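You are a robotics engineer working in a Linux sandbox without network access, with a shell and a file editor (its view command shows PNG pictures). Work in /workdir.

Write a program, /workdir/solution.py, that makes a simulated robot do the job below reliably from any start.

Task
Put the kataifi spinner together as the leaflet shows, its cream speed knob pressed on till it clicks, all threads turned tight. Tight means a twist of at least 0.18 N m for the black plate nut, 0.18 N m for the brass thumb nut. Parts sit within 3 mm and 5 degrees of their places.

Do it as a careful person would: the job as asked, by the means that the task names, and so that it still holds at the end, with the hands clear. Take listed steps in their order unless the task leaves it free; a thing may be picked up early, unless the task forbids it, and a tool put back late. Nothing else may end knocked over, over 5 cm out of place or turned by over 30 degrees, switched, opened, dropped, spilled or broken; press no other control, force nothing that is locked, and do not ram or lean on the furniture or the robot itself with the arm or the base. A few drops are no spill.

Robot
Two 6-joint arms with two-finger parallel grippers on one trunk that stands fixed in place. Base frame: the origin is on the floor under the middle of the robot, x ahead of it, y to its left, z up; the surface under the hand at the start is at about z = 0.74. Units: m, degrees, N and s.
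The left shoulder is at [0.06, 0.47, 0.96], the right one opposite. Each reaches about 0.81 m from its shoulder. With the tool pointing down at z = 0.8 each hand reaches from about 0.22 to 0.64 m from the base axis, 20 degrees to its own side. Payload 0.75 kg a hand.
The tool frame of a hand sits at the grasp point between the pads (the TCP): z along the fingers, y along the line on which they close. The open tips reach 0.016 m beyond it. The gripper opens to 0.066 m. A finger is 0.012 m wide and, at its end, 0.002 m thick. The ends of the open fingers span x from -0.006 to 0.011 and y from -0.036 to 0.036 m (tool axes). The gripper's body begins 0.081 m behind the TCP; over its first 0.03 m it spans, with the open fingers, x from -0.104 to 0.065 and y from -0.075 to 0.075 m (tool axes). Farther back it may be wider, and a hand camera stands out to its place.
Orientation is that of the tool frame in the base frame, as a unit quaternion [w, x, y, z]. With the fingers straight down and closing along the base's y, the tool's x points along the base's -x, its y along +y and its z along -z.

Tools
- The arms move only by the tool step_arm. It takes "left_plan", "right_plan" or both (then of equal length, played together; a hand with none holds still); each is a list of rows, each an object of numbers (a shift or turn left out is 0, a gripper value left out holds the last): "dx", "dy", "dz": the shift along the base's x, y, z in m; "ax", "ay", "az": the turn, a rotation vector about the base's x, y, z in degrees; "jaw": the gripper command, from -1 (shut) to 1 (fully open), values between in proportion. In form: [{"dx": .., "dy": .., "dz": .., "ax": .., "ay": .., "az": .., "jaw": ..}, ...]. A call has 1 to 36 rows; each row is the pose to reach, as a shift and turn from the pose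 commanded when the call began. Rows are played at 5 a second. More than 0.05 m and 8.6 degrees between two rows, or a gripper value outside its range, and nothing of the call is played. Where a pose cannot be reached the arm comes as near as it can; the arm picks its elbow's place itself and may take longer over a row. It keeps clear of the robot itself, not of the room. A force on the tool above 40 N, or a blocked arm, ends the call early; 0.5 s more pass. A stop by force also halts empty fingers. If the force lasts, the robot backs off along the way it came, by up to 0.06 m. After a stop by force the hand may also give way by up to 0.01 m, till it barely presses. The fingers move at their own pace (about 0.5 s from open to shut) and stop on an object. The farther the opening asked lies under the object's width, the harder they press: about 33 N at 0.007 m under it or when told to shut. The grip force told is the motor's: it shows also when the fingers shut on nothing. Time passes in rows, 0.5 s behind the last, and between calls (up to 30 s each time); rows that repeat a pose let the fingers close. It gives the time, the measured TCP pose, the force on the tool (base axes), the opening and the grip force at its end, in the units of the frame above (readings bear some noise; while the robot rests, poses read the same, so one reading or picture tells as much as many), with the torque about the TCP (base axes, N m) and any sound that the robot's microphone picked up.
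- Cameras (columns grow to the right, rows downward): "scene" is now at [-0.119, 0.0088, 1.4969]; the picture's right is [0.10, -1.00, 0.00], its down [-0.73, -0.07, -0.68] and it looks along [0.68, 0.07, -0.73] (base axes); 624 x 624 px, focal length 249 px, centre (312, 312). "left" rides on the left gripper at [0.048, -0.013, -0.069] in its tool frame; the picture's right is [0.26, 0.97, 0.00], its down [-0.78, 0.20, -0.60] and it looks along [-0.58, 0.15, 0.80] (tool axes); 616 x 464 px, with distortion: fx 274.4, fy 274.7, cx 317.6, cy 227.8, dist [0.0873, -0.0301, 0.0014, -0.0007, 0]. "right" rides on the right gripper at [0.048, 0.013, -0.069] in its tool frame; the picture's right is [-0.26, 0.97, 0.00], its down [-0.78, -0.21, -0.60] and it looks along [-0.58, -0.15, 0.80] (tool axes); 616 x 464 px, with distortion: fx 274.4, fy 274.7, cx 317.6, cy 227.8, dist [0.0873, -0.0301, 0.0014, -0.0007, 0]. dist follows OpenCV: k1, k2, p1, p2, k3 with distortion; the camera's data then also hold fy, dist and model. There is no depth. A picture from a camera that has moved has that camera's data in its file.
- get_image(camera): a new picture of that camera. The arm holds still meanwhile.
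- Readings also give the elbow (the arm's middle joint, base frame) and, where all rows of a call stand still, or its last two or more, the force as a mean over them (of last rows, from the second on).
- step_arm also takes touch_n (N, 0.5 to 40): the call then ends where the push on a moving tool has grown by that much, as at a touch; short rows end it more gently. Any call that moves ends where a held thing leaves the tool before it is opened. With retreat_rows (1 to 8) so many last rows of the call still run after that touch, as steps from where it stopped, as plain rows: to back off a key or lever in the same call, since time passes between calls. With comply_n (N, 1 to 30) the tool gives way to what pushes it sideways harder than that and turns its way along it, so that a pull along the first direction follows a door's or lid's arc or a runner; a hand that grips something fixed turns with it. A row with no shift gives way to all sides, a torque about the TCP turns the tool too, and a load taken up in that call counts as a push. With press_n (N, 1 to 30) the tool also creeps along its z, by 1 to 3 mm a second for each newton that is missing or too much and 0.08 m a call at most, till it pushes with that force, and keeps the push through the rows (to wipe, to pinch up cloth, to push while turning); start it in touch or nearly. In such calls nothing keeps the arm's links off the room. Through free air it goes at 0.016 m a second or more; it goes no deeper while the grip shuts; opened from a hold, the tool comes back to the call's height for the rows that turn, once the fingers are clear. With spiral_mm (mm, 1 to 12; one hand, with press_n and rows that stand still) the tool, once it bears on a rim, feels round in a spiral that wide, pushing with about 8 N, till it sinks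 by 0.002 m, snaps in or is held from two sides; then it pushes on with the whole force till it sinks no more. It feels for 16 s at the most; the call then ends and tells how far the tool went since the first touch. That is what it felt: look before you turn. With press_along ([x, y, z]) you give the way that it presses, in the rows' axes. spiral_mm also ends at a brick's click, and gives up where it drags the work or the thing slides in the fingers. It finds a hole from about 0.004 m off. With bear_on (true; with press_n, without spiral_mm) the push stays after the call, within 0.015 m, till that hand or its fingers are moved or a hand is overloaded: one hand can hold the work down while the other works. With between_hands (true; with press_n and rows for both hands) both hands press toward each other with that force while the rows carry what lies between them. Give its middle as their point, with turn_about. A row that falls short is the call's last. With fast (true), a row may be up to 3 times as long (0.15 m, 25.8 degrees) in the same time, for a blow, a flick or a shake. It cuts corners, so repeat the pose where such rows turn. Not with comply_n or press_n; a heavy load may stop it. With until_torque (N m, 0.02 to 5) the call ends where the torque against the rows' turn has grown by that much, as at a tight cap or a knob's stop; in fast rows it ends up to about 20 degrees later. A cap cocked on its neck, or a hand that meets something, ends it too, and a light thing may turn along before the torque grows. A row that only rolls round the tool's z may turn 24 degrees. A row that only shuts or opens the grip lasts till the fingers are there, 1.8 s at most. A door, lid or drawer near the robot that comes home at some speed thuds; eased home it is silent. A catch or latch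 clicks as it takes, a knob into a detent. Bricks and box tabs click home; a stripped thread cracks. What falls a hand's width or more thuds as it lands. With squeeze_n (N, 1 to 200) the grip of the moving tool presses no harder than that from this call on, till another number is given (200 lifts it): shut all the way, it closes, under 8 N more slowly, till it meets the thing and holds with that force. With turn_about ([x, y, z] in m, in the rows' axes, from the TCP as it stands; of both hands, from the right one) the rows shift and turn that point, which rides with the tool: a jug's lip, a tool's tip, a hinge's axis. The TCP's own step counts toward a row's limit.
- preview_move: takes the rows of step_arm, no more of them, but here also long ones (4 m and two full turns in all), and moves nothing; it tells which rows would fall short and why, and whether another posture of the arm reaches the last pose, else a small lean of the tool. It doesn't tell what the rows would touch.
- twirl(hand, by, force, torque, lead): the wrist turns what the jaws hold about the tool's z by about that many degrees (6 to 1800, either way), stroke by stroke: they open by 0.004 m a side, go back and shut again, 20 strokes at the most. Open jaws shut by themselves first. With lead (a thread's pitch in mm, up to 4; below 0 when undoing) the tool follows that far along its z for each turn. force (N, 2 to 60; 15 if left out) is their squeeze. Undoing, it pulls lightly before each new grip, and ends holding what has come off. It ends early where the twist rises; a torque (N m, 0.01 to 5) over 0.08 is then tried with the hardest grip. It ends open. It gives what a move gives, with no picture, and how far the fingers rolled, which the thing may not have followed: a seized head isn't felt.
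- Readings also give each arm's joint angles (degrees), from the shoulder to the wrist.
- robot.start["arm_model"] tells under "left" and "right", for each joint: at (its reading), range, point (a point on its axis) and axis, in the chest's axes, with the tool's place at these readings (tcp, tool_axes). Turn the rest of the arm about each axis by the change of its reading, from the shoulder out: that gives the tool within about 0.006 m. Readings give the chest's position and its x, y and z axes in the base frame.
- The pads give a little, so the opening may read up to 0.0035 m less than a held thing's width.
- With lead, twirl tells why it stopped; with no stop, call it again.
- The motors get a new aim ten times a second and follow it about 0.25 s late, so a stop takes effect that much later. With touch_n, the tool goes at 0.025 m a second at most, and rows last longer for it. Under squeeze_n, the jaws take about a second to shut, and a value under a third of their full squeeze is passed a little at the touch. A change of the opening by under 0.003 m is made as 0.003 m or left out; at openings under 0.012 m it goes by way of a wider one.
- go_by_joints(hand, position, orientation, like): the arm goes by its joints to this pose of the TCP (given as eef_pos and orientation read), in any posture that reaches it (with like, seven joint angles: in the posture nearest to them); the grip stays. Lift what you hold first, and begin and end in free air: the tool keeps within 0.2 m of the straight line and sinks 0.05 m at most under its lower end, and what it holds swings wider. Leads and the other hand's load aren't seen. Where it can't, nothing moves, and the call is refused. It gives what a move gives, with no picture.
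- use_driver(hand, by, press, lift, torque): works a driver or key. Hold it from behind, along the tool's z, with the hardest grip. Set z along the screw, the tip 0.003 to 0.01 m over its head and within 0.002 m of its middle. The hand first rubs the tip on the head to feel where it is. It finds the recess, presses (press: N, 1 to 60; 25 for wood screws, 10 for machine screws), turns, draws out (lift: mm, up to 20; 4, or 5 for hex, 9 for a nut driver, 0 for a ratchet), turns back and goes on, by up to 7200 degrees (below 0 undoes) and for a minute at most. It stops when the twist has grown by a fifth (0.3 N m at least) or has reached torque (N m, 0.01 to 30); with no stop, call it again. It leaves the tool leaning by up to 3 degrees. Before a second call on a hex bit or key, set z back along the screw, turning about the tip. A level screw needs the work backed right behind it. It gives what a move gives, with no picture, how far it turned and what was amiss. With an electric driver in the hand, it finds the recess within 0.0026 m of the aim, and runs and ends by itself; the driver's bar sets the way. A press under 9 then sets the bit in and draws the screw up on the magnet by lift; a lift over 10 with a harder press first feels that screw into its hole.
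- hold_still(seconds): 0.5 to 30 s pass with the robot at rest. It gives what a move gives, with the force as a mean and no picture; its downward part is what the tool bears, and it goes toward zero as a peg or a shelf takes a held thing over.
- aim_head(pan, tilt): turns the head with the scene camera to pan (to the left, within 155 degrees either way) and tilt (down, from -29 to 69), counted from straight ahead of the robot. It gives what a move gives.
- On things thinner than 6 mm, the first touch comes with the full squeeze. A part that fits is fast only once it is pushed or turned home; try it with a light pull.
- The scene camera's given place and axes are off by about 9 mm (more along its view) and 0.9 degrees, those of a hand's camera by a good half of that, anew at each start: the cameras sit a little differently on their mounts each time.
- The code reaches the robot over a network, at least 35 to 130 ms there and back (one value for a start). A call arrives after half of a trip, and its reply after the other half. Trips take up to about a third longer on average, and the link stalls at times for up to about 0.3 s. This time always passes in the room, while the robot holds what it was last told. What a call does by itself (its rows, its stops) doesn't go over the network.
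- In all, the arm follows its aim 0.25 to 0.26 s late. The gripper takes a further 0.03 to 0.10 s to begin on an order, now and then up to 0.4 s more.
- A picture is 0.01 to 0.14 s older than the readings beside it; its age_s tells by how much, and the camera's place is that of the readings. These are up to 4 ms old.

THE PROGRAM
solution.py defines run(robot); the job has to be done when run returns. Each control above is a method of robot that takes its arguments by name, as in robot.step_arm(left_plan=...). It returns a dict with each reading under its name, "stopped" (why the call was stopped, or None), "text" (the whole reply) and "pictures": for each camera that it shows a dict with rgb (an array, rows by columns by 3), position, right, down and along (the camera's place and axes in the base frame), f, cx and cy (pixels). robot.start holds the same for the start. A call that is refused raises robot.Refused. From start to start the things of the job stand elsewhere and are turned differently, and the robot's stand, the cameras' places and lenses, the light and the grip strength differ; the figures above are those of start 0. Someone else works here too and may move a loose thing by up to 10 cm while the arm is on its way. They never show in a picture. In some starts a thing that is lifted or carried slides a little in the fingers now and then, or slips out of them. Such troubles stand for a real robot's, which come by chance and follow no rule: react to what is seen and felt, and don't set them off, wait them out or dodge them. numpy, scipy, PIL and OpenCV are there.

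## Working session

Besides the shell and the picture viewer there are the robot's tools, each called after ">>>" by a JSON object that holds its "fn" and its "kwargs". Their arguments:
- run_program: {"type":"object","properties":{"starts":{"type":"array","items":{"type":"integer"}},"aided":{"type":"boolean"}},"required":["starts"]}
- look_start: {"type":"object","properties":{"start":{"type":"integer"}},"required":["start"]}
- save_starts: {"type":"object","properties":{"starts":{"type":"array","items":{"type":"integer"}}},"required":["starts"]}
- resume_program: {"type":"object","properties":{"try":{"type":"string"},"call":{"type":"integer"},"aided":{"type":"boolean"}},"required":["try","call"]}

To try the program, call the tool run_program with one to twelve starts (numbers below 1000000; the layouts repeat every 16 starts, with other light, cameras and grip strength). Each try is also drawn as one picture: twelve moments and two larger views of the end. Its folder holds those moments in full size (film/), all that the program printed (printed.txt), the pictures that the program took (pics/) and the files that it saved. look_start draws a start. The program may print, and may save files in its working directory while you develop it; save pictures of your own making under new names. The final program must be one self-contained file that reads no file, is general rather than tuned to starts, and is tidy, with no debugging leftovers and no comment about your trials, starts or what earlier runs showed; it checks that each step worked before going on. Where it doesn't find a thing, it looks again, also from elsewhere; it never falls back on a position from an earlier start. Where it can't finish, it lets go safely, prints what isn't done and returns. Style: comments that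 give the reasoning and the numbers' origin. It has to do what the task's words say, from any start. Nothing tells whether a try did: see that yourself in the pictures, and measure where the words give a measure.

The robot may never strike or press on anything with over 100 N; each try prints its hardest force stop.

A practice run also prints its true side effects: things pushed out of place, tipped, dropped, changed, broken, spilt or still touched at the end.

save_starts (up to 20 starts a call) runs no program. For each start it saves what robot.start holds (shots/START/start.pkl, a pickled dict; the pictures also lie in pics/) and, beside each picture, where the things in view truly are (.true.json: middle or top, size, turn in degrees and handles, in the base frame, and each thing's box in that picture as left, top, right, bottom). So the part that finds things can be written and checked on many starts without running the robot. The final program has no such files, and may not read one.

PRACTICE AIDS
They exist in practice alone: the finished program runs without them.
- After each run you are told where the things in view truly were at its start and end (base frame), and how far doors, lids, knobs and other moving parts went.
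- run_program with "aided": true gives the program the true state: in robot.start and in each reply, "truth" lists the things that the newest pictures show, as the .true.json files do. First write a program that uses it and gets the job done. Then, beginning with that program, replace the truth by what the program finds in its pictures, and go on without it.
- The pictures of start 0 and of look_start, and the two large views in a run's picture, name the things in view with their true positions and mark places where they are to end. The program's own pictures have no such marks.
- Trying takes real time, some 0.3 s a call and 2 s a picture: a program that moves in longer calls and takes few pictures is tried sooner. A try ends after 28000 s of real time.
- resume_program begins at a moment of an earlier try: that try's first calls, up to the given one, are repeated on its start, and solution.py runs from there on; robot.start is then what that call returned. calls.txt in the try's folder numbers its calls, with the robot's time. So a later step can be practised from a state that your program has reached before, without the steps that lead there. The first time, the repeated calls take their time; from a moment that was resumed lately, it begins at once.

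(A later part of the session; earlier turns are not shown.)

```bash
cd /workdir; cat src/d_vision.py src/g_room.py
```

```text
# ----------------------------------------------------------------------------
# Pictures. A pose is found by fitting a shape's edges to the edges in a picture.
# ----------------------------------------------------------------------------


def drawn_mount(hand):
    """The hand camera in the tool's frame, as the robot's description gives it."""
    s = SIDE[hand]
    axes = [[0.256 * s, -0.7757, -0.5769], [0.9667, 0.2054 * s, 0.1528 * s], [0, -0.5967, 0.8024]]
    return pose([0.0478, -0.0126 * s, -0.069], Rotation.from_matrix(axes).as_matrix())


def chroma(rgb):
    """Red and blue against green, and the brightness, as logarithms: shade changes only the last."""
    log = np.log(rgb + 6.0)
    return log[..., 0] - log[..., 1], log[..., 2] - log[..., 1], log[..., 1]


WOOD = np.array([0.28, -0.41, 4.75])  # the table's chroma under a middling light


def ramp(x, zero, one):
    return np.clip((x - zero) / (one - zero), 0, 1)


class View:
    """One picture, with its camera's true pose as far as that is known."""

    def __init__(self, picture):
        self.image = cv2.GaussianBlur(np.asarray(picture["rgb"], np.float32), (0, 0), 0.6)
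        self.K = np.array([[picture["f"], 0, picture["cx"]],
                           [0, picture.get("fy", picture["f"]), picture["cy"]], [0, 0, 1]])
        self.dist = np.array(picture.get("dist", [0] * 5), float)
        axes = np.c_[picture["right"], picture["down"], picture["along"]]
        self.camera = pose(picture["position"], Rotation.from_matrix(axes).as_matrix())
        self.blocked = np.zeros(self.image.shape[:2], np.uint8)
        self.wood = WOOD

    def pixels(self, U):
        """Where points, given in the camera's axes, lie in the picture."""
        depth = np.maximum(U[..., 2], 1e-4)
        x, y = U[..., 0] / depth, U[..., 1] / depth
        r = np.minimum(x * x + y * y, 2.6)  # the lens's polynomial folds over beyond the corners
        k1, k2, p1, p2 = self.dist[:4]
        scale = 1 + k1 * r + k2 * r * r
        u = x * scale + 2 * p1 * x * y + p2 * (r + 2 * x * x)
        v = y * scale + p1 * (r + 2 * y * y) + 2 * p2 * x * y
        return np.stack([u, v], -1) * np.diag(self.K)[:2] + self.K[:2, 2]

    def rays(self, pixels):
        """The pixels' directions in the camera's axes, with a depth of one."""
        pixels = np.array(pixels, float).reshape(-1, 1, 2)
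        xy = cv2.undistortPointsIter(pixels, self.K, self.dist, None, None, (3, 12, 1e-9))[:, 0]
        return np.c_[xy, np.ones(len(xy))]

    def grid(self, step):
        height, width = self.blocked.shape
        return np.stack(np.meshgrid(np.arange(0, width, step), np.arange(0, height, step)), -1) + (step - 1) / 2

    def sample(self, image, pixels, how=cv2.INTER_LINEAR, outside=0):
        at = (pixels[None] if pixels.ndim == 2 else pixels).astype(np.float32)
        values = cv2.remap(image, at[..., 0], at[..., 1], how, borderValue=outside)
        return values[0] if pixels.ndim == 2 else values

    def free(self, pixels):
        return self.sample(self.blocked, pixels, cv2.INTER_NEAREST, 1) == 0

    def block(self, solids):
        """Marks what these solids, given in the camera's axes, hide."""
        grid = self.grid(4)
        hidden = crosses(np.zeros(3), self.rays(grid), solids).reshape(grid.shape[:2]).astype(np.uint8)
        hidden = cv2.resize(hidden, self.blocked.shape[::-1], interpolation=cv2.INTER_NEAREST)
        self.blocked |= cv2.dilate(hidden, np.ones((5, 5), np.uint8))

    def likeness(self, colour, rgb):
        """From 0 to 1: how well these pixels fit one of the job's colours."""
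        if colour == "finger":
            return sigmoid((85 - rgb.max(-1)) / 8)
        # All is reckoned against the table's wood, which takes out the camera's colour cast.
        red, blue, light = (c - w for c, w in zip(chroma(rgb), self.wood))
        teal = ramp(-red, 0.33, 0.52)
        grey = (1 - teal) * ramp(blue - red, 0.08, 0.33)
        return {
            "": lambda: np.ones(red.shape),
            "wood": lambda: ramp(np.hypot(red, 0.7 * blue), 0.2, 0.12) * ramp(light, -1.1, -0.7),
            "teal": lambda: teal,
            "black": lambda: np.maximum(grey * ramp(-light, 0.0, 0.35), ramp(-light, 0.9, 1.2)),
            "grey": lambda: grey,
            "steel": lambda: grey * ramp(light, -0.7, -0.35),
            "white": lambda: grey * ramp(light, -0.5, 0.0),
            "cream": lambda: (1 - teal) * ramp(blue - red + light, 0.25, 0.6) * ramp(blue - red, 0.05, 0.18),
            "copper": lambda: ramp(red, 0.18, 0.3) * ramp(blue, -0.5, -0.3),
            "rack": lambda: ramp(red + blue, 0.08, 0.18) * ramp(blue, -0.1, -0.02) * ramp(red, 0, 0.08),
            "brass": lambda: ramp(-blue - 0.3 * np.maximum(red, 0), 0.12, 0.35),
        }[colour]()

    def judge(self, colour, border, inside, outside):
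        """How well a step from inside to outside fits an edge of this colour."""
        if colour == "hole":
            return outside.sum(-1) < inside.sum(-1)
        if colour == "":
            return np.ones(inside.shape[:2])
        within, beyond = self.likeness(colour, inside), self.likeness(colour, outside)
        if colour == "finger":
            return within * (outside.sum(-1) > 1.25 * inside.sum(-1)) * sigmoid((outside.max(-1) - 55) / 8)
        if colour == "white":
            return within * (inside.sum(-1) > outside.sum(-1))
        if colour in ("cream", "steel"):  # their upright faces are as dull as the wood
            return np.maximum(within, 0.3) * (1 - 0.7 * border * beyond)
        return within * (1 - border * beyond)

    def find_edges(self, shape, T, reach, hiding=()):
        """Searches reach pixels across each edge of shape, whose pose in the camera is T.

        Returns the edge points that should show, and for each the image line that
        was found (as a plane through the camera) and its weight, 0 if there is none.
        """
        points, tangents, outward, shows, border = shape.outline(inv(T)[:3, 3])
        U = apply(T, points)
        i = np.flatnonzero(shows & (U[:, 2] > 0.015) & (norm(U[:, :2]) < 1.5 * U[:, 2]))
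        # A rounded edge lies deeper within the thing's own solids, whose edges are sharp.
        depth = 0.8 * MM + 0.3 * np.minimum(shape.edges[i, 12:], 4.5 * MM)
        hidden = crosses(np.zeros(3), U[i], placed(shape.solids, T), depth)
        i = i[~hidden & ~crosses(np.zeros(3), U[i], hiding, 0.8 * MM)]
        i = i[self.free(self.pixels(U[i]))] if len(i) else i
        if not len(i):
            return i, np.zeros((0, 3)), np.zeros(0)
        U, at = U[i], self.pixels(U[i])
        along = unit(self.pixels(U + 1e-4 * tangents[i] @ T[:3, :3].T) - at)
        across = along[:, ::-1] * [-1, 1]
        across *= np.sign(((self.pixels(U + 1e-4 * outward[i] @ T[:3, :3].T) - at) * across).sum(1) + 1e-15)[:, None]
        steps = np.arange(-reach - 3, reach + 3.1, 0.5)
        track = at[:, None] + steps[:, None] * across[:, None]
        profile = sum(self.sample(self.image, track + k * along[:, None]) for k in (-1, 0, 1)) / 3
        inner = (track > 2).all(-1) & (track < np.array(self.blocked.shape[::-1]) - 3).all(-1)
        clear = self.free(track) & inner
        steps, slope = steps[6:-6], norm(profile[:, 7:-5] - profile[:, 5:-7])
        score = slope * (1 - 0.5 * (steps / reach) ** 2) * (clear[:, 1:-11] & clear[:, 11:-1])
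        for colour in set(shape.colours[i]):
            k = shape.colours[i] == colour
            score[k] *= self.judge(colour, border[i][k, None], profile[k, 1:-11], profile[k, 11:-1])
        score[:, 1:-1] *= (slope[:, 1:-1] >= slope[:, 2:]) & (slope[:, 1:-1] > slope[:, :-2])
        rows, best = np.arange(len(i)), score[:, 1:-1].argmax(1) + 1
        a, b, c = (slope[rows, best + k] for k in (-1, 0, 1))
        shift = steps[best] + np.clip(0.25 * (a - c) / np.minimum(a - 2 * b + c, -1e-6), -0.25, 0.25)
        found = at + shift[:, None] * across
        planes = np.cross(self.rays(found), self.rays(found + along))
        strength = score[rows, best]
        # A step of 2.5 grey levels is above the grain; one of 15 is as sure as any.
        return i, planes / norm(planes[:, :2])[:, None], (strength > 2.5) * np.minimum(strength / 15, 1)


def wood_in(views):
    """The chroma of the table's top, which fills most of what these views show of its plane."""
    samples = []
    for view in views:
        pixels = view.grid(8).reshape(-1, 2)
        rays = view.rays(pixels) @ view.camera[:3, :3].T
        x = view.camera[0, 3] + rays[:, 0] * (TABLE - view.camera[2, 3]) / np.minimum(rays[:, 2], -1e-3)
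        pixels = pixels[view.free(pixels) & (x > 0.26) & (x < 0.68)]
        samples.append(np.stack(chroma(view.sample(view.image, pixels)), -1))
    samples = np.concatenate(samples)
    return np.median(samples[(samples[:, 0] > -0.05) & (samples[:, 1] < -0.12)], 0)


CHANCE = 8  # the worth that a freer fit can gain by luck: that of three more edge points found


class Fit:
    """A pose fitted to pictures. Each sighting is the shape, a view, its camera's pose in
    the frame in which the pose is wanted, and the solids in that frame that may hide it.

    spread is the covariance of the first guess, in the shape's own axes. Afterwards
    share tells how many of the total edge points in sight were found where they should be.
    """

    def __init__(self, guess, spread, sightings, reaches):
        self.pose, prior = guess, np.linalg.inv(spread)
        for reach in reaches:
            found = [view.find_edges(shape, inv(camera) @ self.pose, reach, placed(hiding, inv(camera)))
                     for shape, view, camera, hiding in sightings]
            width = max(0.45, reach / 4)
            for _ in range(4):
                miss, J, weight = map(np.concatenate, zip(*(
                    self.misses(shape, view, inv(camera) @ self.pose, *edges)
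                    for (shape, view, camera, _), edges in zip(sightings, found))))
                robust = weight / (1 + (miss / width) ** 2) ** 2 / width**2
                self.information = J.T @ (robust[:, None] * J)
                slope = J.T @ (robust * miss) + prior @ change(inv(guess) @ self.pose)
                self.pose = self.pose @ nudge(-np.linalg.solve(self.information + prior, slope))
        self.count = int(((np.abs(miss) < 1) & (weight > 0)).sum())
        self.total, self.share = len(miss), self.count / max(len(miss), 1)
        self.worth = 3 * self.count - self.total

    @staticmethod
    def misses(shape, view, T, index, planes, weight):
        """How many pixels each edge point lies off its line, and how that changes with the pose."""
        points = shape.outline(inv(T)[:3, 3])[0][index]
        U = apply(T, points)
        miss = (U * planes).sum(1) / U[:, 2]
        slope = (planes - miss[:, None] * Z) / U[:, 2:] @ T[:3, :3]
        return view.K[0, 0] * miss, view.K[0, 0] * np.c_[slope, np.cross(points, slope)], weight


def best_fit(guesses, *details):
    """Of the fits from several first guesses, the one that finds most edges and misses fewest."""
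    return max((Fit(guess, *details) for guess in guesses), key=lambda fit: fit.worth)


def lengthwise(T):
    """A long part's pose, slid either way: its long edges fit wherever it is along them."""
    return [T @ pose(x * MM * X) for x in range(-24, 25, 4)]


def spread_of(shift, rotation):
    """A covariance from standard deviations in mm and degrees, one or three of each."""
    return np.diag(np.r_[np.broadcast_to(shift, 3) * MM, np.radians(np.broadcast_to(rotation, 3))] ** 2)


def carry_over(T):
    """Turns a small change, given in the axes of T, into the axes in which T is given."""
    R = T[:3, :3]
    return np.block([[R, np.cross(T[:3, 3], R.T).T], [np.zeros((3, 3)), R]])


def cover_teal(view, guess, spread, rng):
    """The base's pose in the camera at which its box covers most teal and least else."""
    # About 20 samples along the base, out to half a metre from where it should be.
    step = int(np.clip(view.K[0, 0] * 0.016 / norm(guess[:3, 3]), 3, 14))
    pixels = view.grid(step).reshape(-1, 2)
    pixels = pixels[norm(pixels - view.pixels(guess[:3, 3])) < 31 * step]
    pixels = pixels[view.free(pixels)]
    gain = view.likeness("teal", view.sample(view.image, pixels)) - 0.5
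    rays = view.rays(pixels).astype(np.float32)
    corners = np.array([[-158, -103, 0], [158, 103, BASE_TOP - 1]]) * MM

    def covered(x):
        T = inv(guess @ nudge(x))
        low, high = ((corners - T[:3, 3]).astype(np.float32)[:, None] / (rays @ T[:3, :3].T.astype(np.float32) + 1e-9))
        return gain[np.maximum(np.minimum(low, high).max(1), 0) < np.maximum(low, high).min(1)].sum()

    mean, prior = np.zeros(6), np.linalg.inv(spread)
    scatter = spread
    for _ in range(6):
        trials = np.r_[[mean], rng.multivariate_normal(mean, scatter, 160)]
        scores = [covered(x) - 0.3 * x @ prior @ x for x in trials]
        best = trials[np.argsort(scores)[-16:]]
        mean, scatter = best[-4:].mean(0), np.cov(best.T) + 0.15 * scatter
    return guess @ nudge(mean)


# ----------------------------------------------------------------------------
# Keeping clear of things: the robot does not do that by itself.
# ----------------------------------------------------------------------------

DOWN = np.diag([-1.0, 1.0, -1.0])  # the tool pointing down, its camera toward the robot


def lean_tool(azimuth, lean):
    """The tool leaning toward azimuth, the pads' line level, the camera on the low side."""
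    return turn((azimuth + 180) * Z) @ turn(-lean * Y) @ DOWN


@functools.lru_cache(64)
def gripper_skin(hand, opening):
    """Points on the fingers and on the rest of the hand, in the tool's frame."""
    fingers = []
    for side in (-1, 1):
        blade, knuckle = finger_corners(opening, side)
        a, b = np.meshgrid(np.linspace(0, 1, 4), np.linspace(0, 1, 12) ** 1.3)
        for k in (0, 1):
            tip = blade[k] + a.reshape(-1, 1) * (blade[k + 2] - blade[k])
            root = blade[k + 4] + a.reshape(-1, 1) * (blade[k + 6] - blade[k + 4])
            fingers.append(tip + b.reshape(-1, 1) * (root - tip))
        fingers.append(knuckle)
    # The rail, the camera, the bracket opposite it and the motor, measured in the other hand's pictures.
    camera = drawn_mount(hand)[:3, 3] / MM
    body = Shape().block([-20, -76, -96], [20, 76, -74]).block(camera + [-22, -13, -21], camera + [17, 13, 1])
    body.block([-112, -22, -135], [-35, 22, -92]).drum(42, -235, -85)
    return np.concatenate(fingers), body.skin


def robot_shape():
    """The robot's deck and the arms' feet, with 10 mm to spare, as the robot wants."""
    s = Shape()
    s.skin = np.array([[x, y, z] for x in (-0.3, 0.186) for y in (-0.8, 0.8) for z in (0.6, 0.845)])
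    s.solids.append(hull(s.skin))
    for hand in SIDE:
        s.drum(105, 830, 1020, shoulder(hand)[:2] / MM)
    return s


def leaflet_shape(half):
    """The room that the leaning leaflet takes behind its foot, half mm to each side."""
    s = Shape()
    s.skin = np.array([[x, y, z] for x, z in ((0, 0), (105, 310), (260, 310), (260, 0)) for y in (-half, half)]) * MM
    s.solids.append(hull(s.skin))
    return s


LEAFLET_HALF = 205
ROBOT, LEAFLET = robot_shape(), leaflet_shape(LEAFLET_HALF + 15)


class Obstacles:
    """The table and some convex solids, each with the box that bounds it."""

    def __init__(self, things):
        self.groups = []
        for shape, T in things:
            skin = apply(T, shape.skin)
            self.groups.append((skin.min(0), skin.max(0), placed(shape.solids, T)))

    @property
    def solids(self):
        return [solid for _, _, solids in self.groups for solid in solids]

    def gaps(self, poses, points, enough=0.03):
        """For each pose, how far the points that it carries stay from the table and from each thing."""
        poses = np.reshape(poses, (-1, 4, 4))
        P = (points @ poses[:, :3, :3].transpose(0, 2, 1) + poses[:, None, :3, 3]).reshape(-1, 3)
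        gaps = np.full((len(poses), 1 + len(self.groups)), float(enough))
        gaps[:, 0] = np.minimum(P[:, 2].reshape(len(poses), -1).min(1) - TABLE, enough)
        least, most = P.min(0) - enough, P.max(0) + enough
        for k, (low, high, solids) in enumerate(self.groups, 1):
            if (low < most).all() and (high > least).all():
                near = np.flatnonzero(((P > low - enough) & (P < high + enough)).all(1))
                for N, d in solids if len(near) else ():
                    np.minimum.at(gaps[:, k], near // len(points), (P[near] @ N.T - d).max(1))
        return gaps

    def clearance(self, poses, points, enough=0.03, table=True):
        return self.gaps(poses, points, enough)[:, 0 if table else 1:].min(1)


def within_limits(q, margin=0):
    return ((q > JOINT_LOW + margin) & (q < JOINT_HIGH - margin)).all(-1)


EFFORT = np.array([1.5, 1.5, 1, 0.6, 0.7, 0.6])  # weighs the joints by how long their moves take


def plan_route(arm, goal, obstacles, points, rng):
    """The shortest clear way to goal through postures above its ends, drawn in or not."""
    start = arm.joints
    ends = np.array([arm.forward(start), arm.forward(goal)])
    at_ends = obstacles.gaps(ends, points)

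    def spare(postures):
        # Rows cut corners by a centimetre, so 2 cm are kept, but near the ends only what these have.
        poses = np.array([arm.forward(q) for q in postures])
        from_ends = norm(poses[:, None, :3, 3] - ends[:, :3, 3])[..., None]
        return (obstacles.gaps(poses, points) - np.minimum((at_ends - 0.002 + 0.25 * from_ends).min(1), 0.02)).min(1)

    @functools.cache
    def leg_spare(i, j):
        n = int(max(np.abs(nodes[i] - nodes[j]) / [1.5, 1.5, 2.5, 5, 5, 7])) + 2
        return spare(np.linspace(nodes[i], nodes[j], n)).min()

    nodes = [q + [0, -rise - 12 * tuck, 16 * tuck, 0, 0, 0]
             for q in (start, goal) for rise in (5, 10, 18, 28, 42) for tuck in (0, 1)]
    nodes += [arm.inverse(pose([-back, aside, up]) @ T) for T in ends for up in (0.03, 0.08, 0.16)
              for back, aside in ((0, 0), (0.05, 0), (0.11, 0), (0.03, 0.04), (0.03, -0.04))]
    between = start + rng.random((30, 6)) * (goal - start) + rng.normal([0, -25, 10, 0, 0, 0], 14, (30, 6))
    nodes = np.r_[nodes, between]
    nodes = nodes[((nodes > JOINT_LOW - [0, 15, 10, 5, 8, 5]) & (nodes < JOINT_HIGH + 3)).all(1)]
    nodes = np.r_[[start, goal], nodes[spare(nodes) > 0]]
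    for slack in (0, 0.008):
        lengths = norm((nodes[:, None] - nodes) * EFFORT) + 5
        for _ in range(250):
            before, way = dijkstra(lengths, indices=1, return_predecessors=True)[1], [0]
            while way[-1] not in (1, -9999):
                way.append(before[way[-1]])
            if way[-1] != 1:
                break
            blocked = next((leg for leg in zip(way, way[1:]) if leg_spare(*sorted(leg)) < -slack), None)
            if blocked is None:
                return nodes[way[1:]]
            lengths[blocked], lengths[blocked[::-1]] = np.inf, np.inf
    raise Trouble("found no clear way")


def vantages(eye, target, distances, tilts):
    """Reachable joints from which target shows in the half of the picture that the fingers leave free."""
    toward = shoulder(eye.arm.hand) - target
    azimuth = np.degrees(np.arctan2(toward[1], toward[0]))
    cameras = np.array([pose(target) @ spin((azimuth + a) * Z) @ spin(tilt * Y) @ pose(distance * Z)
                        for distance in distances for tilt in tilts
                        for a in (range(-150, 181, 30) if tilt else [0])])
    rolls = np.array([spin(roll * Z) @ spin(180 * X) @ spin(-17 * X) for roll in range(0, 360, 20)])
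    tools = (cameras[:, None] @ rolls).reshape(-1, 4, 4) @ inv(eye.mount)
    q = eye.arm.inverse(tools)
    good = within_limits(q, 4)
    return q[good], tools[good]


# ----------------------------------------------------------------------------
# Choosing a grip. The middle of the table is beyond a hand that points straight
# down, so the hand leans, and must be able to lean alike at both ends of a move.
# ----------------------------------------------------------------------------

# For each kind, in mm: its width between the pads, and the height at which their middle
# takes it, so that the tips stay 2 mm or more above whatever it stands on. Then the turn
# (degrees) after which it is the same again; for round parts, the step in which turns are tried.
HOLDS = {
    "hub": (44, 10.5, 90),
    "plate": (32.6, 16.5, 90),
    "plate nut": (29.6, 11, 10),
    "sleeve": (22, 46, 10),
    "bar": (40, 10.5, 180),
    "nozzle": (14, 41, 10),
    "hopper": (52, 45, 180),
    "thumb nut": (26.6, 13.5, 10),
    "lid": (14, 20.5, 180),
    "knob": (31.4, 12.5, 10),
    "rack": (48, 28, 360),
}
LEANS = range(-65, 71, 5)
LOADS = {"plate": 1.2, "bar": 0.65, "rack": 0.5}  # kg, as judged by the arm's sag; the rest is light


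Grips = collections.namedtuple("Grips", "poses costs widths")


@functools.lru_cache
def grips(kind, how="usual"):
    """The tool's possible poses in a part's frame, what each costs, and the part's width (mm) there."""
    width, height, period = HOLDS[kind]
    rows = []

    def add(frame, width, leans, best=10, depth=7, extra=0):
        # The pads' middle lies 2.8 mm beside the TCP, and depth short of the tips, which are 16 mm beyond it.
        pads = pose(np.array([-2.8, 0, depth - 16]) * MM)
        for lean, cost in zip(leans, ((np.abs(leans) - best) / 30) ** 2 + np.less(leans, 0) + extra):
            rows.append((frame @ pose(R=lean_tool(0, lean)) @ pads, cost, width))

    if how == "fallen" and kind in LONG:  # by any of its four sides
        sizes = {"bar": (40, 10), "hopper": (52, 56), "lid": (52, 10)}[kind]
        for k in range(4):
            side = pose(sizes[1] / 2 * MM * Z) @ spin(90 * k * X) @ pose(max(sizes[1 - k % 2] / 2 - 7, 0) * MM * Z)
            add(side, sizes[k % 2], range(-50, 51, 10), depth=5)
    elif how == "fallen":  # by its middle, from all round
        add(pose(SHAPES[kind].middle), width, range(-175, 181, 5), 90, 4)
    elif kind == "nozzle":  # taken lying and put upright, so that the lean is shared between both ends
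        width, height = (7.5, 18) if how == "shank" else (width, height)
        add(pose(height * MM * Z), width, [k * lean for k in (-1, 1) for lean in range(40, 131, 5)], 60, 3.7)
    elif kind == "lid":  # the camera cannot tell a slide along the lid from a low place, so its ends are taken then
        add(pose(height * MM * Z), width, LEANS, extra=6 * ramp(np.array(LEANS), 30, 50))
        add(pose(height * MM * Z) @ spin(90 * Z), 42, LEANS, extra=1)
    else:
        for azimuth in {90: range(0, 90, 10), 360: (0, 180)}.get(period, [0]):
            add(pose(height * MM * Z) @ spin(azimuth * Z), width, LEANS)
    return Grips(*map(np.array, zip(*rows)))


def strain(q, load=0, slack=0):
    """What a posture costs: near a straight elbow or wrist, small moves come out coarse."""
    cost = 3 * ramp(q[..., 2], 55, 30) ** 2 + 2 * ramp(q[..., 4], 35, 15) ** 2
    cost += 2 * ramp(np.minimum(q - JOINT_LOW, JOINT_HIGH - q)[..., [0, 1, 3, 5]].min(-1), 25, 0) ** 2
    cost += 8 * np.maximum(shoulder_torque(q, load) / 2 - 9, 0) ** 2  # it stalls at 20 N m
    return np.where(within_limits(q, -slack), cost, np.inf)


class Berth:
    """A place of a part, with its poses that are all alike there. The part comes straight
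    down from rise above it, at entry it meets the peg or the hole that guides it, and it
    stands proud of its place until it is turned or pressed home; how names the grips for it."""

    def __init__(self, kind, T, entry=0, rise=0, seat=None, proud=0, how="usual"):
        self.kind, self.pose, self.entry, self.seat, self.proud, self.how = kind, T, entry, seat, proud, how
        self.rise = rise or entry + 0.016 + (0 if entry else 0.014)
        # With the base's back to the robot, the fingers pass the hopper only within a few degrees, and barely.
        self.cramped = kind == "knob" and seat is not None
        turns = np.arange(0, 360, 2 if self.cramped else HOLDS[kind][2])
        self.costs = np.zeros(len(turns))
        lies = abs(T[2, 2]) < 0.7 and HOLDS[kind][2] <= 90
        if lies:  # beside a wall, a lying part can be taken from a little to one side
            turns = np.add.outer([0, 180], [0, -9, 9, -18, 18]).ravel() + np.degrees(np.arctan(T[2, 1] / T[2, 0]))
            self.costs = np.tile([0, 0.5, 0.5, 1.5, 1.5], 2)
        self.poses = np.array([T @ spin(a * Z) for a in turns])
        if lies and kind in ("hub", "sleeve"):  # whose two ends are alike
            self.poses = np.r_[self.poses, self.poses @ pose(2 * SHAPES[kind].middle) @ spin(180 * Y)]
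            self.costs = np.tile(self.costs, 2)
        # An upright nozzle is let go of, and taken, with its head a little above its seat.
        least = 4 * MM if kind == "nozzle" and entry else 0
        self.moves = np.array([pose(h * Z) for h in np.linspace(least, self.rise, 2 + int(self.rise / 0.02))])


def standoff(tool):
    """Where the hand comes down, and goes up: with one finger under the other, that is a little way back."""
    return tool @ pose(-0.025 * Z * (abs(tool[2, 1]) > 0.35))


class Reach:
    """What it costs a hand to be at some berths with each grip. Reach is reckoned at
    once; clearance, which takes longer, only for those that look best."""

    def __init__(self, hand, berths, poses, widths, obstacles, plays, slack=0):
        # With slack, the joints may go that many degrees farther, and a part be let go a little sooner.
        self.hand, self.widths, self.obstacles, self.plays, self.early = hand, widths, obstacles, plays, slack * MM / 2
        self.berths = [berth for berth in berths for _ in berth.poses]
        self.places = np.concatenate([berth.poses for berth in berths])
        self.tools = self.places[:, None] @ poses
        self.cost = np.concatenate([
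            strain(hand.arm.inverse(berth.moves[:, None, None] @ berth.poses[:, None] @ poses),
                   LOADS.get(berth.kind, 0), slack).max(0) + berth.costs[:, None] for berth in berths])
        body = gripper_skin(hand.name, 0)[1]
        lowest = (self.tools[..., 2, :3] @ body[ConvexHull(body).vertices].T).min(-1) + self.tools[..., 2, 3]
        self.cost[(self.tools[..., 2, 2] > 0.01) | (lowest + self.early < TABLE + 4 * MM)] = np.inf
        self.opening = np.zeros(self.cost.shape)

    def check(self, i, k):
        """Adds the cost of tight room, and finds how far the jaws can open there."""
        berth, best = self.berths[i], (np.inf, FULL_OPENING)
        tools = raised(np.r_[berth.moves[:1] @ self.tools[i, k], berth.moves @ standoff(self.tools[i, k])], self.early)
        for extra, play in enumerate(self.plays):
            opening = min((self.widths[k] + play) * MM, FULL_OPENING)
            fingers, body = gripper_skin(self.hand.name, opening)
            room = self.obstacles.clearance(tools, body, 0.015).min()
            if room < 4 * MM:
                break
            gap = self.obstacles.clearance(tools, fingers, 0.005, table=False).min()
            # A fingertip may come to rest on the table, for the arm gives way.
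            if gap > (-2 if berth.cramped else 1) * MM and apply(tools[0], fingers)[:, 2].min() > TABLE - 1 * MM:
                cost = 3 * ramp(room, 0.015, 0.004) ** 2 + 2 * ramp(gap, 0.005, 0.001) + 6 * ramp(gap, 0.001, -0.002)
                best = min(best, (cost + extra, opening))
        self.cost[i, k] += best[0]
        self.opening[i, k] = best[1]


def cheapest(reaches, costs, limit=np.inf):
    """The least total cost of one grip at all the reaches, the grip, and the place at each."""
    while True:
        total = costs + sum(reach.cost.min(0) for reach in reaches)
        k = total.argmin()
        if not total[k] < limit:
            return np.inf, None, None
        places = [reach.cost[:, k].argmin() for reach in reaches]
        unchecked = [(reach, i) for reach, i in zip(reaches, places) if not reach.opening[i, k]]
        if not unchecked:
            return total[k], k, places
        unchecked[0][0].check(unchecked[0][1], k)
```

```bash
cd /workdir; cat dev/dbg.py; cat dev/build.sh
```

```text
# ---- dev only: logging and snapshots
import pickle as _pk, time as _tm, base64 as _b64, zlib as _zl, traceback as _tb
LOG = {'calls': [], 'views': [], 'notes': [], 'snaps': []}
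_call, _look, _run = Link.call, Eye.look, run
CALL0 = globals().get('CALL0', 0)
np.set_printoptions(suppress=True, linewidth=170, precision=2)
_print, _out = print, open('dbg.txt', 'w')
def print(*a):
    _print(*a, file=_out, flush=True)
    if a and str(a[0]).startswith(('Traceback', 'cpu', 'Not done', 'Done')): _print(*[str(x)[-300:] for x in a])
def wrap(a, period=360): return (a + period / 2) % period - period / 2
def mmdeg(x): return (np.asarray(x) * [1000, 1000, 1000, 57.3, 57.3, 57.3]).round(1)
def dbg(*a, note=None, snap=None):
    if snap: globals()['snap'](snap)
    if note is not None: LOG['notes'].append(note)
    if a: print(*a)
def ncall(): return CALL0 + len(LOG['calls'])
def _c(self, name, **kw):
    try: r = _call(self, name, **kw)
    except Trouble as e:
        LOG['calls'].append((name, kw, {'text': str(e)})); print('   >> REFUSED', ncall(), str(e)[:200]); raise
    LOG['calls'].append((name, kw, {k: v for k, v in r.items() if k != 'pictures'}))
    ex = [l for l in r['text'].split('\n') if l and not l.startswith(('left_', 'right_', 'chest', 'head', 'clock', 'left joints', 'right joints', 'taken', 'stops so far'))]
    if ex and name != 'get_image': print('   >>', ncall(), r.get('clock'), name, ' | '.join(ex)[:260])
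    return r
def _l(self, picture=None):
    p = picture or self.arm.link.call('get_image', camera=self.arm.hand)['pictures'][self.arm.hand]
    v = _look(self, p); v.index = len(LOG['views'])
    LOG['views'].append(dict(hand=self.arm.hand, read=v.read, opening=v.opening, camera=v.camera, tool=v.tool, call=len(LOG['calls']),
        meta={k: x for k, x in p.items() if k != 'rgb'}, png=cv2.imencode('.jpg', np.asarray(p['rgb']), [cv2.IMWRITE_JPEG_QUALITY, 98, cv2.IMWRITE_JPEG_SAMPLING_FACTOR, cv2.IMWRITE_JPEG_SAMPLING_FACTOR_444])[1].tobytes()))
    return v
Link.call, Eye.look = _c, _l
def _plain(o, skip): return {k: v for k, v in vars(o).items() if k not in skip}
def state_of(job):
    P = lambda p: p and dict(_plain(p, ('shape', 'berth')), berth=p.berth and vars(p.berth))
    return _pk.loads(_pk.dumps(dict(parts=[P(p) for p in job.parts], job={k: v for k, v in vars(job).items() if isinstance(v, (bool, int, float, dict, set, np.ndarray)) or k == 'lost'},
        hands=[dict(arm=_plain(h.arm, ('link',)), eye=_plain(h.eye, ('arm',)), held=P(h.held), hand=_plain(h, ('arm', 'eye', 'held', 'source')), source=h.source and vars(h.source)) for h in job.hands])))
def restore(job, s):
    def P(d):
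        if d is None: return None
        p = Part(d['kind'], d['pose']); vars(p).update(d); vars(p).pop('fitted', 0)
        if p.berth: b = Berth.__new__(Berth); b.proud = 0; vars(b).update(p.berth); p.berth = b
        elif d.get('fitted'): p.berth = Berth(p.kind, p.pose, .04, seat=tuple(int(round(x)) for x in (inv(s['parts'][0]['pose']) @ p.pose)[:3, 3] / MM))
        return p
    job.parts = [P(d) for d in s['parts']]; job.base = job.parts[0]; vars(job).update(s['job'])
    for h, d in zip(job.hands, s['hands']):
        vars(h.arm).update(d['arm']); vars(h.eye).update(d['eye']); vars(h).update(d['hand']); h.held = P(d['held'])
        if d.get('source'): h.source = Berth.__new__(Berth); vars(h.source).update(d['source'])
def snap(label):
    job = LOG['job']; LOG['snaps'].append((ncall(), label, state_of(job)))
    print(f'== {label} call {ncall()} t {job.link.readings["clock"]} view {len(LOG["views"])}')
_init = Job.__init__
def _i(self, robot):
    _init(self, robot); LOG['job'] = self
    if 'SNAP' in globals(): restore(self, _pk.loads(_zl.decompress(_b64.b64decode(SNAP)))); self.survey = lambda: None; self.search = lambda **k: vars(self).pop('search')
Job.__init__ = _i
def run(robot):
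    try: (dev_run if 'dev_run' in globals() else _run)(robot)
    except Exception: print('Traceback', _tb.format_exc()[-1500:])
    finally:
        snap('end'); job = LOG.pop('job'); LOG['base'] = job.base and job.base.pose; LOG['truth0'] = robot.start.get('truth'); LOG['call0'] = CALL0
        LOG['arms'] = {h.name: (h.arm.offsets, h.arm.root, h.eye.mount) for h in job.hands}; LOG['woods'] = {h.name: h.eye.wood for h in job.hands}
        _pk.dump(LOG, open('log.pkl', 'wb')); print('cpu', round(_tm.process_time()), 'pictures', len(LOG['views']))
KIND={'spinner base':'base','black drive hub':'hub','copper hot plate':'plate','spacer sleeve':'sleeve','brass nozzle':'nozzle','nozzle bar':'bar','white batter hopper':'hopper','hopper lid':'lid','black plate nut':'plate nut','brass thumb nut':'thumb nut','cream speed knob':'knob'}
def truth(part):
    """true foot of a part in the base's frame (mm), tilt, yaw"""
    job = LOG['job']
    ts = [c[2]['truth'] for c in LOG['calls'][::-1] if isinstance(c[2].get('truth'), list)] + [job.link.robot.start.get('truth') or []]
    b = next((o for t in ts for o in t if o['name'] == 'spinner base'), None)
    if b is None: return ''
    yb = b['yaw'] + 180 * (abs(wrap(b['yaw'] - yaw_of(job.base.pose))) > 90)
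    B = inv(flat(*b['centre'][:2], TABLE, yb)); want = apply(inv(job.base.pose), part.middle)
    c = [o for o in ts[0] if KIND.get(o['name']) == part.kind]
    if not c: return 'T?'
    o = min(c, key=lambda o: norm(apply(B, o['centre']) - want)); p = apply(B, o['centre']) / MM
    return f"TRUE({p[0]:.0f},{p[1]:.0f},{p[2] - o['size'][2] / MM / 2:.1f}) tilt {o.get('tilt')} yaw {wrap(o['yaw'] - yb):.0f} base {b['centre'][:2]},{b['yaw']}"
#!/bin/bash
# usage: dev/build.sh [extra files]  -> solution.py
cd /workdir; cat src/[a-z]_*.py "$@" > solution.py
```

```bash
cd /workdir; bash dev/build.sh dev/dbg.py; python -c "import ast;ast.parse(open('solution.py').read())"; wc -l solution.py; cp -r src /tmp/src_032
```

```text
2821 solution.py
```

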